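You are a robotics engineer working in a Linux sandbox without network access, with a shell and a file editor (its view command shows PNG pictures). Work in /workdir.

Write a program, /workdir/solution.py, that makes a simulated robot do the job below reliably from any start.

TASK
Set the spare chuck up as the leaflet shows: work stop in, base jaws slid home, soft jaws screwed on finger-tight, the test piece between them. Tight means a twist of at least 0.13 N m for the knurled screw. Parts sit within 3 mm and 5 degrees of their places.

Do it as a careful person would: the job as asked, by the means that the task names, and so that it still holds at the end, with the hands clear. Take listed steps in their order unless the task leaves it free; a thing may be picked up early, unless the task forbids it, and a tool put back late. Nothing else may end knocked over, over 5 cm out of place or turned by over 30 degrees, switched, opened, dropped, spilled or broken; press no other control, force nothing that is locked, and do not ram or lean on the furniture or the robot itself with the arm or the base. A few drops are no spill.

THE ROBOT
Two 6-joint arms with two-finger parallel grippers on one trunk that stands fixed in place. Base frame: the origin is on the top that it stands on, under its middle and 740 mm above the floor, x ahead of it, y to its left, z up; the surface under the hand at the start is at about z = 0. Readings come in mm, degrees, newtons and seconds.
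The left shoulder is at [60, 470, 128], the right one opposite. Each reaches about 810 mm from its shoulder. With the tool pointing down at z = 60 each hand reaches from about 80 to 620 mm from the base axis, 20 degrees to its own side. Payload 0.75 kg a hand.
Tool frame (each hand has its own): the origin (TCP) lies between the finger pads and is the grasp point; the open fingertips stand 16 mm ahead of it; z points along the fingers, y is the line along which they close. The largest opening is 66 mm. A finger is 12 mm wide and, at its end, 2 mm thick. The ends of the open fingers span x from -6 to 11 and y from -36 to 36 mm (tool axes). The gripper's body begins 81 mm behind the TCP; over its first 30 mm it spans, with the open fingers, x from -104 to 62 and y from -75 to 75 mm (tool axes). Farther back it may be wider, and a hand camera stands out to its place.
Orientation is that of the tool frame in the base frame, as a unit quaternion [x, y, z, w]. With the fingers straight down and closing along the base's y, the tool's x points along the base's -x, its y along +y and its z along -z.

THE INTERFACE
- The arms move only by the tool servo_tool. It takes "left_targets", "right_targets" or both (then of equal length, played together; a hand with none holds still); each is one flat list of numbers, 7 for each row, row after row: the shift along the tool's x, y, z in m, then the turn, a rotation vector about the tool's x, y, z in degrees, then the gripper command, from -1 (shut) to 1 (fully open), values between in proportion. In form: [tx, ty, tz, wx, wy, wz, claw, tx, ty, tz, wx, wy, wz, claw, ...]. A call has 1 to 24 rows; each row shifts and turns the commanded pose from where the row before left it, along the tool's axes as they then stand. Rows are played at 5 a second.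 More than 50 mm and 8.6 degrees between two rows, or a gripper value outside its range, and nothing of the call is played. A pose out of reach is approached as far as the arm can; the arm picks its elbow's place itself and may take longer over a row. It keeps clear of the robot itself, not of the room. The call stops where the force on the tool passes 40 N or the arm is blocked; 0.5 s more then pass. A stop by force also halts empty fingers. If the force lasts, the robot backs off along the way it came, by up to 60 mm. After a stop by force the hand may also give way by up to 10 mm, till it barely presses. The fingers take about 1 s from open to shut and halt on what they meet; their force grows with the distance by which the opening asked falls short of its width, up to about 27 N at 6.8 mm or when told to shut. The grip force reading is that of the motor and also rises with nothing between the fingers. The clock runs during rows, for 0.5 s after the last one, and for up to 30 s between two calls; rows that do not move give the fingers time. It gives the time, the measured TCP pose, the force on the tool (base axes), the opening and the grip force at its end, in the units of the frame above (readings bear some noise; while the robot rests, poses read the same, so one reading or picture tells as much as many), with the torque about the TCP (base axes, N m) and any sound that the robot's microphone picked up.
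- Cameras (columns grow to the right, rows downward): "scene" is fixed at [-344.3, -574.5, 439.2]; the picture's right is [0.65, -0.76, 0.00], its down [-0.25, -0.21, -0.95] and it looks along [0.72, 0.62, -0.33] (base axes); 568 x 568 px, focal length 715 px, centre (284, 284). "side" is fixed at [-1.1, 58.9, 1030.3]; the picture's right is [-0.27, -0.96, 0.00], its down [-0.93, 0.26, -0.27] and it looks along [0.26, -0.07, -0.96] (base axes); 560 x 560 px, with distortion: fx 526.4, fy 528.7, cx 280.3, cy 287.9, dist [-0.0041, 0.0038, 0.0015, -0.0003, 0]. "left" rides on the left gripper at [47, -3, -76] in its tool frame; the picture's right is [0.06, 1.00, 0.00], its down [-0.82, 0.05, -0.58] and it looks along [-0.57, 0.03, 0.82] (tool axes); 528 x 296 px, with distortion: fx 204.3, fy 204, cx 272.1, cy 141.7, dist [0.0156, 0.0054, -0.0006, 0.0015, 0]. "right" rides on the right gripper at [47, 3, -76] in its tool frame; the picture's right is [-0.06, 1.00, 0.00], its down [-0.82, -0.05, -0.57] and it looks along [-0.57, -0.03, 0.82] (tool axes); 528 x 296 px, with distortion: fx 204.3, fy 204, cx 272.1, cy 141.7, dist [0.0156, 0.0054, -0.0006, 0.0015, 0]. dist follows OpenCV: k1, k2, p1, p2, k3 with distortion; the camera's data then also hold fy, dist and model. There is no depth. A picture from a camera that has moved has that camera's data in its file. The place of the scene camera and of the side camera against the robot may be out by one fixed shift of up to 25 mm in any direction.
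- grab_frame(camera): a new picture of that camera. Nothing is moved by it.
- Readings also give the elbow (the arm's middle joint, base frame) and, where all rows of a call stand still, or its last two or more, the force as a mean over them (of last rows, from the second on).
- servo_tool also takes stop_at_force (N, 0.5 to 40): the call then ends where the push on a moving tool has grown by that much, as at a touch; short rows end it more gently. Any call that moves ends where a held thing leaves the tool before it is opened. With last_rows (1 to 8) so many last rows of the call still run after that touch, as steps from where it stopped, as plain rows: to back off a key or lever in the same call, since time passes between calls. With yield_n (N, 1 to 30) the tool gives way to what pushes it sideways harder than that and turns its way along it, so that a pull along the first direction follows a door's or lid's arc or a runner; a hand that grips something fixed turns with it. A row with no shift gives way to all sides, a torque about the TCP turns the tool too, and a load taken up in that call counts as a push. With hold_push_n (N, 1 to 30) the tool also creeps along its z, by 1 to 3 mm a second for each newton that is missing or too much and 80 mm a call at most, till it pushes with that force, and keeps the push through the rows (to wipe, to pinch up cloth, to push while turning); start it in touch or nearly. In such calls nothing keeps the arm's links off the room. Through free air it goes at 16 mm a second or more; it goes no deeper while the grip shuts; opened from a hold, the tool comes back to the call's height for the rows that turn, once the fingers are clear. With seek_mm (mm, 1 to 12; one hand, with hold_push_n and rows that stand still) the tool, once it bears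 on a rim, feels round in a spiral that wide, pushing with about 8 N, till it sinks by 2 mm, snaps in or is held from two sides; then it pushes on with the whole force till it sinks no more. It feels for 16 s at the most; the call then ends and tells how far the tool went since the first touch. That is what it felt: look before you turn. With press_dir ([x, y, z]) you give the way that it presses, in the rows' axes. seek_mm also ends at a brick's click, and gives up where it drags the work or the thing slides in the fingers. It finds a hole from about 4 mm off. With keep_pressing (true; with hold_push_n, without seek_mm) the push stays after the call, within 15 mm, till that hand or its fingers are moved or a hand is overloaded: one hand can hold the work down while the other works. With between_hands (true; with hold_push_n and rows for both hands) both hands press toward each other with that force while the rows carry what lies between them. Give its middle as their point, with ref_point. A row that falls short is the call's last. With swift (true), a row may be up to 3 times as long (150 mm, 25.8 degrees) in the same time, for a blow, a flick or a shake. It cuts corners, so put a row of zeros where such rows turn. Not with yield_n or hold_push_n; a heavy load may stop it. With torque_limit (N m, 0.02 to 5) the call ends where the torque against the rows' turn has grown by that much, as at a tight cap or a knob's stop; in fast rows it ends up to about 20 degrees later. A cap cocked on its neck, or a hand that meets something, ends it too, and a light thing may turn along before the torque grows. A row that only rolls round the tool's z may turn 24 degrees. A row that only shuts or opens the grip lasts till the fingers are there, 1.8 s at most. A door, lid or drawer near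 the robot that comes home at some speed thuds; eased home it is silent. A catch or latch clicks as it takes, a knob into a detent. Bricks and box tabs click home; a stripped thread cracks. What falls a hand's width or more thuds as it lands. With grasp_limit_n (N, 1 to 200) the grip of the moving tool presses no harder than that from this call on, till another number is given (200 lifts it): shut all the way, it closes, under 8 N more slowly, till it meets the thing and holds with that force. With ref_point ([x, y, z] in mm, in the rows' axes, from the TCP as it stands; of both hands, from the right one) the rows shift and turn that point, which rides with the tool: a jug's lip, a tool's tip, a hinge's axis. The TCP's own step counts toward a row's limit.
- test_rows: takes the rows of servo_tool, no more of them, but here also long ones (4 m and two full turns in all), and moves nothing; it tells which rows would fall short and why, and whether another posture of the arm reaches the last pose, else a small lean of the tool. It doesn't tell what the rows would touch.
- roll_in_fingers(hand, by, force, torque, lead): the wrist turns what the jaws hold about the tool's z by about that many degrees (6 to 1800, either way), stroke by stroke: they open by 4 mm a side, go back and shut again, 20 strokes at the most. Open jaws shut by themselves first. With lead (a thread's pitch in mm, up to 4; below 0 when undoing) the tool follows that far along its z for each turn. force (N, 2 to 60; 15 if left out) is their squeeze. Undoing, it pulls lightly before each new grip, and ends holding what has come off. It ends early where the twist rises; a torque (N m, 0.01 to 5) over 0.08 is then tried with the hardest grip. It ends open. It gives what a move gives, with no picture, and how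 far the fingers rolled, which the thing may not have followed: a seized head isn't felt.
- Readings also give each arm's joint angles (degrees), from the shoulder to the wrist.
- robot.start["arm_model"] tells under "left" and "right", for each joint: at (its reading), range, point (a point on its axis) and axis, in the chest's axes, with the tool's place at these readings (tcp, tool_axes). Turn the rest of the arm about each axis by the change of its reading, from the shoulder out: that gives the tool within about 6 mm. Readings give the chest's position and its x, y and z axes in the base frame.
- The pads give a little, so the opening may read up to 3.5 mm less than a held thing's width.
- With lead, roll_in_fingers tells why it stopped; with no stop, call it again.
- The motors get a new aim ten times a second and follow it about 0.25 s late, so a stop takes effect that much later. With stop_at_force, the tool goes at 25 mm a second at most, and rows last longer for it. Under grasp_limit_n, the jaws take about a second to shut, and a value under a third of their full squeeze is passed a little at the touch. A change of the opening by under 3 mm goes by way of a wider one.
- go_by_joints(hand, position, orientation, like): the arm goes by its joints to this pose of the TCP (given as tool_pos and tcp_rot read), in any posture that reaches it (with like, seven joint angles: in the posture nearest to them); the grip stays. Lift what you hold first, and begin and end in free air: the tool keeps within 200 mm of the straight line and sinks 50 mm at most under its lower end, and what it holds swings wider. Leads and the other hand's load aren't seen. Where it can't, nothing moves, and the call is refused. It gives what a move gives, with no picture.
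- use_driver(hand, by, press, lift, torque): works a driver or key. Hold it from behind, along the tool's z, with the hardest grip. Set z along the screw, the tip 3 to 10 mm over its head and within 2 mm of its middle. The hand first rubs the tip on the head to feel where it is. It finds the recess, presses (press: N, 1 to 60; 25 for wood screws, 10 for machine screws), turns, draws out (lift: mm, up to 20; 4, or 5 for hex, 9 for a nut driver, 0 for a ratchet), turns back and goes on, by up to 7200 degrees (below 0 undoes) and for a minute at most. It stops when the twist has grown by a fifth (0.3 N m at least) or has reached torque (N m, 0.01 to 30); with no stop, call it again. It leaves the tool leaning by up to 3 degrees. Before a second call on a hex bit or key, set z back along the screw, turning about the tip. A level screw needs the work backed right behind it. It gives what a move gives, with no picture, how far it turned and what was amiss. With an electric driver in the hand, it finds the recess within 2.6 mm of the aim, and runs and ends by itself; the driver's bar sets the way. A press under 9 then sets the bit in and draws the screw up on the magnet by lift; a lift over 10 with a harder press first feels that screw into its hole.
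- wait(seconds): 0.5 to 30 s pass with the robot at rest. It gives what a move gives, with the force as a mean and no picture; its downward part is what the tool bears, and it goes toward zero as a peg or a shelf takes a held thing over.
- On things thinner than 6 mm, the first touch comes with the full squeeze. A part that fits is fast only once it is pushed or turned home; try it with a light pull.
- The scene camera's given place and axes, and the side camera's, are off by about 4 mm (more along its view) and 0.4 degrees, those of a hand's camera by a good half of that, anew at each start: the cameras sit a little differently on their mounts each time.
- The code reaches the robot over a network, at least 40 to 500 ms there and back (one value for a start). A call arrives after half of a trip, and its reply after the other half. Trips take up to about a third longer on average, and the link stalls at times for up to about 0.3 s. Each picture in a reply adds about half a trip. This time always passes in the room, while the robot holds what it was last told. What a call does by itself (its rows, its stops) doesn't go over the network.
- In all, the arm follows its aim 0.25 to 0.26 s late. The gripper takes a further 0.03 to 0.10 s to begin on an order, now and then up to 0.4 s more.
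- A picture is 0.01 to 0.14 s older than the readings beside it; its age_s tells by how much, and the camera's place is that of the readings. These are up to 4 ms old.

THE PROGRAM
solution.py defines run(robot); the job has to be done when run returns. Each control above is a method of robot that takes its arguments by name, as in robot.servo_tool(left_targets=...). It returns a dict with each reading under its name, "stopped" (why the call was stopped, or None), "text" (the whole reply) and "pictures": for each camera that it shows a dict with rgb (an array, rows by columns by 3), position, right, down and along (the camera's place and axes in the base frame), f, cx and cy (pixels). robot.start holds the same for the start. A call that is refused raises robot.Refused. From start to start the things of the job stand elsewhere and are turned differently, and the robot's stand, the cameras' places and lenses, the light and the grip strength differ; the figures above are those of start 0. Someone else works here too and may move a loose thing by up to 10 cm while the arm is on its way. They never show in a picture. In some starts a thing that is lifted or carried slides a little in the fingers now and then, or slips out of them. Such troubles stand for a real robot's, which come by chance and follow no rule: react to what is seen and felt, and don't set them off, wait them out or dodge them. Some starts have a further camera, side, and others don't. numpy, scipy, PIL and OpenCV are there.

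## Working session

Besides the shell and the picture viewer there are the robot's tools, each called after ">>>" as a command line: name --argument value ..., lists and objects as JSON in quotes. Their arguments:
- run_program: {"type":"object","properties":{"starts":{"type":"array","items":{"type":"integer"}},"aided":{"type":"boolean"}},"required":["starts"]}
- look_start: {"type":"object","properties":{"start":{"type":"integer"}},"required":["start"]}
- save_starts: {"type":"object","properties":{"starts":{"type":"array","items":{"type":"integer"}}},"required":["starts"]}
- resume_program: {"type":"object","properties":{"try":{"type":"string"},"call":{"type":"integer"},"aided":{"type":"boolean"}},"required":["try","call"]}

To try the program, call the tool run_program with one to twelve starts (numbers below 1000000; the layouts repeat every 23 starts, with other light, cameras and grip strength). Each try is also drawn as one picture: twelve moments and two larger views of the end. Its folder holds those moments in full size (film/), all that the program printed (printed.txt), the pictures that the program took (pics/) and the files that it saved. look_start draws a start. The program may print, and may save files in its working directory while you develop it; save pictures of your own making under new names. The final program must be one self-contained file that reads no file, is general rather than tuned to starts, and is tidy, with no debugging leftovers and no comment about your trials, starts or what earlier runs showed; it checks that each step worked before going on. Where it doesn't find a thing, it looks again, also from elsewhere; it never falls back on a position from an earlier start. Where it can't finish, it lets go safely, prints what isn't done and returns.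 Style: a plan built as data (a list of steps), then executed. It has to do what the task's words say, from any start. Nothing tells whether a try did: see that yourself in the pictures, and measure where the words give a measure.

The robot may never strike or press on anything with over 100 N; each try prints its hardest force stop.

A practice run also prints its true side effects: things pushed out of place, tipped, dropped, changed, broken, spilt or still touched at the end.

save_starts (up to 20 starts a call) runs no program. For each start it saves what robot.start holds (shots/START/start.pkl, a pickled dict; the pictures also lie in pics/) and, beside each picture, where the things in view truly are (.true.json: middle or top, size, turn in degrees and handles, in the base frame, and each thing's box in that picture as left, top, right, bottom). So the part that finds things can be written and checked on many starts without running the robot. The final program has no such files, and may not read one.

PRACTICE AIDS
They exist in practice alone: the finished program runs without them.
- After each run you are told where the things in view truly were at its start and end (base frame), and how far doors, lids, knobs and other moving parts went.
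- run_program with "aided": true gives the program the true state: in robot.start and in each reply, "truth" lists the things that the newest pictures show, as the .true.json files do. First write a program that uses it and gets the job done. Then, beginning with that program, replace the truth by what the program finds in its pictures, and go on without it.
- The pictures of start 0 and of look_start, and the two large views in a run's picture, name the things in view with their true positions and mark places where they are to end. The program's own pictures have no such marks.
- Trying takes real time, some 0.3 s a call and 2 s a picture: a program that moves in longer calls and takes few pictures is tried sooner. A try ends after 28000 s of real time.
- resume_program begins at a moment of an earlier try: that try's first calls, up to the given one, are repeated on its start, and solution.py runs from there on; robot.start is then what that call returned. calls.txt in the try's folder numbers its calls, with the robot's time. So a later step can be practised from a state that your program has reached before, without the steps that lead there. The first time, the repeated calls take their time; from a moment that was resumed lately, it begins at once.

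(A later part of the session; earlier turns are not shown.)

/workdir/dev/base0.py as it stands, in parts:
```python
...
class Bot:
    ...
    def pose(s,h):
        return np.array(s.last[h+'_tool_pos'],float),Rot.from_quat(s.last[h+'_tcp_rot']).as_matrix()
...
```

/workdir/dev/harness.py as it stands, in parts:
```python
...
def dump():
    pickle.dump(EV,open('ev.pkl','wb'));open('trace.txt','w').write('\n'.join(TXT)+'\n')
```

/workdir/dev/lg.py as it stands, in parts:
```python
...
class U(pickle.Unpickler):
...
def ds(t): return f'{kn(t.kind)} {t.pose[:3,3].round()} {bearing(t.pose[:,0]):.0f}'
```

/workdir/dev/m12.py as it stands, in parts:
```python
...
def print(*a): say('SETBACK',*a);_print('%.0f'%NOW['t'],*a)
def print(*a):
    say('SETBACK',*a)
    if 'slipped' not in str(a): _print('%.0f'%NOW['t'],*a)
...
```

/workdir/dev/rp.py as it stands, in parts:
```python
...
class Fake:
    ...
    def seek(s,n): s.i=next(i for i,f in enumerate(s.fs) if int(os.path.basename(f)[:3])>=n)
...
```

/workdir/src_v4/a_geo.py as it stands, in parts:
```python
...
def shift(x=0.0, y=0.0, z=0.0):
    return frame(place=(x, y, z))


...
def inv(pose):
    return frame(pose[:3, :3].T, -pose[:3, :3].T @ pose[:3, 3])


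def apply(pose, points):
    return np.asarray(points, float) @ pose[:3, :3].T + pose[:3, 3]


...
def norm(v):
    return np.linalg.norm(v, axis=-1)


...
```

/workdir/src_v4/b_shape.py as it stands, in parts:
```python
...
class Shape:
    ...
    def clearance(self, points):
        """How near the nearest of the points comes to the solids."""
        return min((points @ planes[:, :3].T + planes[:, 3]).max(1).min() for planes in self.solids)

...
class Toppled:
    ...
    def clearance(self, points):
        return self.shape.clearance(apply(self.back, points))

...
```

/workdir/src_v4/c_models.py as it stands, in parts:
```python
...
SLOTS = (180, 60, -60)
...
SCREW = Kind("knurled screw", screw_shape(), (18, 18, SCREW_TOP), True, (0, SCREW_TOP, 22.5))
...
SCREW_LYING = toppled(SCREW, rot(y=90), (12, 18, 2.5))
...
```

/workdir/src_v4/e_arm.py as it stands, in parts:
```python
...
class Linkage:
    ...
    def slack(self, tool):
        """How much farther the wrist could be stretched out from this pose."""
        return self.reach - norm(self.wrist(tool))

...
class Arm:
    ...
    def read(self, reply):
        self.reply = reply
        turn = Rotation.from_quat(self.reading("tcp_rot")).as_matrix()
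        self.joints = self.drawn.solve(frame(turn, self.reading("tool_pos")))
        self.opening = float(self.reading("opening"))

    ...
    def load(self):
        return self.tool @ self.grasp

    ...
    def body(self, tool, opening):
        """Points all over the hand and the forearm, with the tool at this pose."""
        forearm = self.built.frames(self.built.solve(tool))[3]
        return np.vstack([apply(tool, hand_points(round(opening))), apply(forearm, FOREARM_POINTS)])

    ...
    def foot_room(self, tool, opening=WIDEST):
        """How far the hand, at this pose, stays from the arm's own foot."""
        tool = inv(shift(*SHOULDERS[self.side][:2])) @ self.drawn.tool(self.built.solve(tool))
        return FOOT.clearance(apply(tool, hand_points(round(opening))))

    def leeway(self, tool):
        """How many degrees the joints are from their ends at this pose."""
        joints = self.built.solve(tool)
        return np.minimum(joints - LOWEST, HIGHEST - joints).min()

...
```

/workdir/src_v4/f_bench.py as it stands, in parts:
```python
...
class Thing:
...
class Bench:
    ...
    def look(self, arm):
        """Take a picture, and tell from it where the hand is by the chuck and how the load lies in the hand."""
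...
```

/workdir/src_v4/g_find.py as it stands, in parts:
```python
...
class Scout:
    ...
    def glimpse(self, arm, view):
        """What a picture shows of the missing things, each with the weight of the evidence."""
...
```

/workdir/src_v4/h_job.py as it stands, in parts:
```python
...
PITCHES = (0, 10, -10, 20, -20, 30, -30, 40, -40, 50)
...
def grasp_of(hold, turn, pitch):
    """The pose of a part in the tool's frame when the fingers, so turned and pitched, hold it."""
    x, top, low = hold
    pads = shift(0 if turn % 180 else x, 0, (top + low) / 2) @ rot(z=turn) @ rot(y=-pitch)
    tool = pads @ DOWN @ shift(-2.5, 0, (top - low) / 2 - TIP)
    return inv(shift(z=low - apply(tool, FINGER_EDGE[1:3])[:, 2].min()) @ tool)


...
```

```bash
cd /workdir && cat > dev/r12.py <<'EOF'
exec(open('/workdir/dev/rp.py').read())
r=Fake('040s112');job=U(open('v/case_112.bin','rb')).load();b=job.bench;b.robot=r
for a in b.arms: a.robot=r;a.opening=66
for sl in SLOTS[:2]:
    t=Thing(SCREW,job.tops[sl].pose@shift(5.3));t.fitted=True;b.things.append(t)
sc=job.scout;sc.upset=True;r.seek(495);arm=b.arms[1]
if not os.path.exists('v/p112.pkl'):
    g=[]
    for k in range(8):
        n=sc.glimpse(arm,b.look(arm));g+=n;print(r.last,[(round(w,2),ds(x)) for w,x in n if x.pose[2,3]<20][:3])
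    pickle.dump(max((x for x in g if x[1].kind is SCREW_LYING and norm(x[1].middle-(317,-97,9))<15),key=lambda x:x[0])[1].pose,open('v/p112.pkl','wb'))
th=Thing(SCREW_LYING,pickle.load(open('v/p112.pkl','rb')));b.things.append(th);print(ds(th))
for turn,pitch in product((90,270),sorted(PITCHES)):
    gr=grasp_of(th.kind.hold,turn,pitch);tool=th.pose@inv(gr);pts=arm.body(tool,49)
    print(turn,pitch,'slack %.0f lee %.0f foot %.0f zmin %.1f'%(arm.built.slack(tool),arm.leeway(tool),arm.foot_room(tool,49),pts[:,2].min()),
      sorted((round(o.kind.shape.clearance(apply(inv(o.pose),pts)),1),o.kind.name) for o in b.things if o is not th)[:2])
EOF
python3 dev/r12.py | sed 's/np.float64//g'
```

```text
495 [((0.06), 'SCREW_LYING [317. -97.   0.] 84'), ((0.02), 'SCREW [ 316. -108.   -0.] -0'), ((0.01), 'TOPPLED11 [272. -97.   2.] -0')]
497 []
500 [((0.03), 'TOPPLED11 [272. -96.  -0.] -0')]
502 [((0.12), 'SCREW_LYING [317. -97.   0.] 85'), ((0.01), 'TOPPLED11 [ 315. -109.    1.] -0')]
504 [((0.03), 'SCREW_LYING [317. -97.   0.] 84'), ((0.04), 'TOPPLED11 [273. -97.   0.] 1')]
506 [((0.05), 'SCREW_LYING [317. -96.   0.] 83')]
509 []
511 [((0.01), 'SCREW_LYING [ 375. -414.    0.] -177')]
SCREW_LYING [317. -97.   0.] 85
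90 -40 slack 193 lee 42 foot 225 zmin 1.8 [((-17.5), 'chuck'), ((-5.0), 'soft jaw')]
90 -30 slack 183 lee 40 foot 230 zmin 1.7 [((-13.4), 'chuck'), ((-2.5), 'base jaw')]
90 -20 slack 170 lee 41 foot 237 zmin 1.7 [((-11.1), 'chuck'), ((-5.7), 'base jaw')]
90 -10 slack 155 lee 43 foot 244 zmin 1.6 [((-2.1), 'soft jaw'), ((0.6), 'base jaw')]
90 0 slack 138 lee 41 foot 252 zmin 3.3 [((-1.4), 'leaflet'), ((5.1), 'soft jaw')]
90 10 slack 120 lee 38 foot 261 zmin 3.3 [((-1.2), 'leaflet'), ((19.3), 'soft jaw')]
90 20 slack 101 lee 34 foot 272 zmin 3.2 [((-1.5), 'leaflet'), ((26.1), 'chuck')]
90 30 slack 83 lee 28 foot 282 zmin 3.2 [((-1.3), 'leaflet'), ((25.3), 'chuck')]
90 40 slack 66 lee 23 foot 292 zmin 3.1 [((-1.5), 'leaflet'), ((24.5), 'chuck')]
90 50 slack 50 lee 16 foot 302 zmin 3.0 [((-1.4), 'leaflet'), ((24.1), 'chuck')]
270 -40 slack 64 lee 22 foot 295 zmin 1.8 [((-1.3), 'leaflet'), ((22.5), 'chuck')]
270 -30 slack 81 lee 27 foot 285 zmin 1.7 [((-1.4), 'leaflet'), ((22.9), 'chuck')]
270 -20 slack 99 lee 33 foot 275 zmin 1.7 [((-1.4), 'leaflet'), ((23.7), 'chuck')]
270 -10 slack 118 lee 37 foot 264 zmin 1.6 [((-1.4), 'leaflet'), ((24.3), 'chuck')]
270 0 slack 135 lee 41 foot 255 zmin 3.3 [((-1.3), 'leaflet'), ((16.0), 'soft jaw')]
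270 10 slack 152 lee 43 foot 246 zmin 3.3 [((-1.3), 'leaflet'), ((5.8), 'soft jaw')]
270 20 slack 168 lee 41 foot 239 zmin 3.2 [((-2.3), 'soft jaw'), ((0.4), 'base jaw')]
270 30 slack 181 lee 40 foot 232 zmin 3.2 [((-4.1), 'base jaw'), ((2.4), 'soft jaw')]
270 40 slack 192 lee 42 foot 226 zmin 3.1 [((-9.8), 'chuck'), ((-6.0), 'base jaw')]
270 50 slack 199 lee 41 foot 222 zmin 3.0 [((-10.9), 'chuck'), ((-4.9), 'base jaw')]
```

```bash
cd /workdir && cmp solution.py runs/040_start121/solution.py && cmp solution.py runs/038_start99/solution.py && echo "solution.py is the tested file"; grep -c "slipped" runs/0{38,39,40}_*/printed.txt | grep -v ":0"; cat runs/0{38,39,40}_*/printed.txt | grep -oE "(slipped|didn't shut|isn't where it was|doesn't sit|The chuck is set up|Not done)" | sort | uniq -c
```

```text
solution.py is the tested file
runs/039_start105/printed.txt:1
runs/039_start107/printed.txt:3
runs/040_start112/printed.txt:3
runs/040_start114/printed.txt:2
runs/040_start116/printed.txt:1
runs/040_start118/printed.txt:1
      1 Not done
     22 The chuck is set up
      2 didn't shut
      1 doesn't sit
      4 isn't where it was
     11 slipped
```

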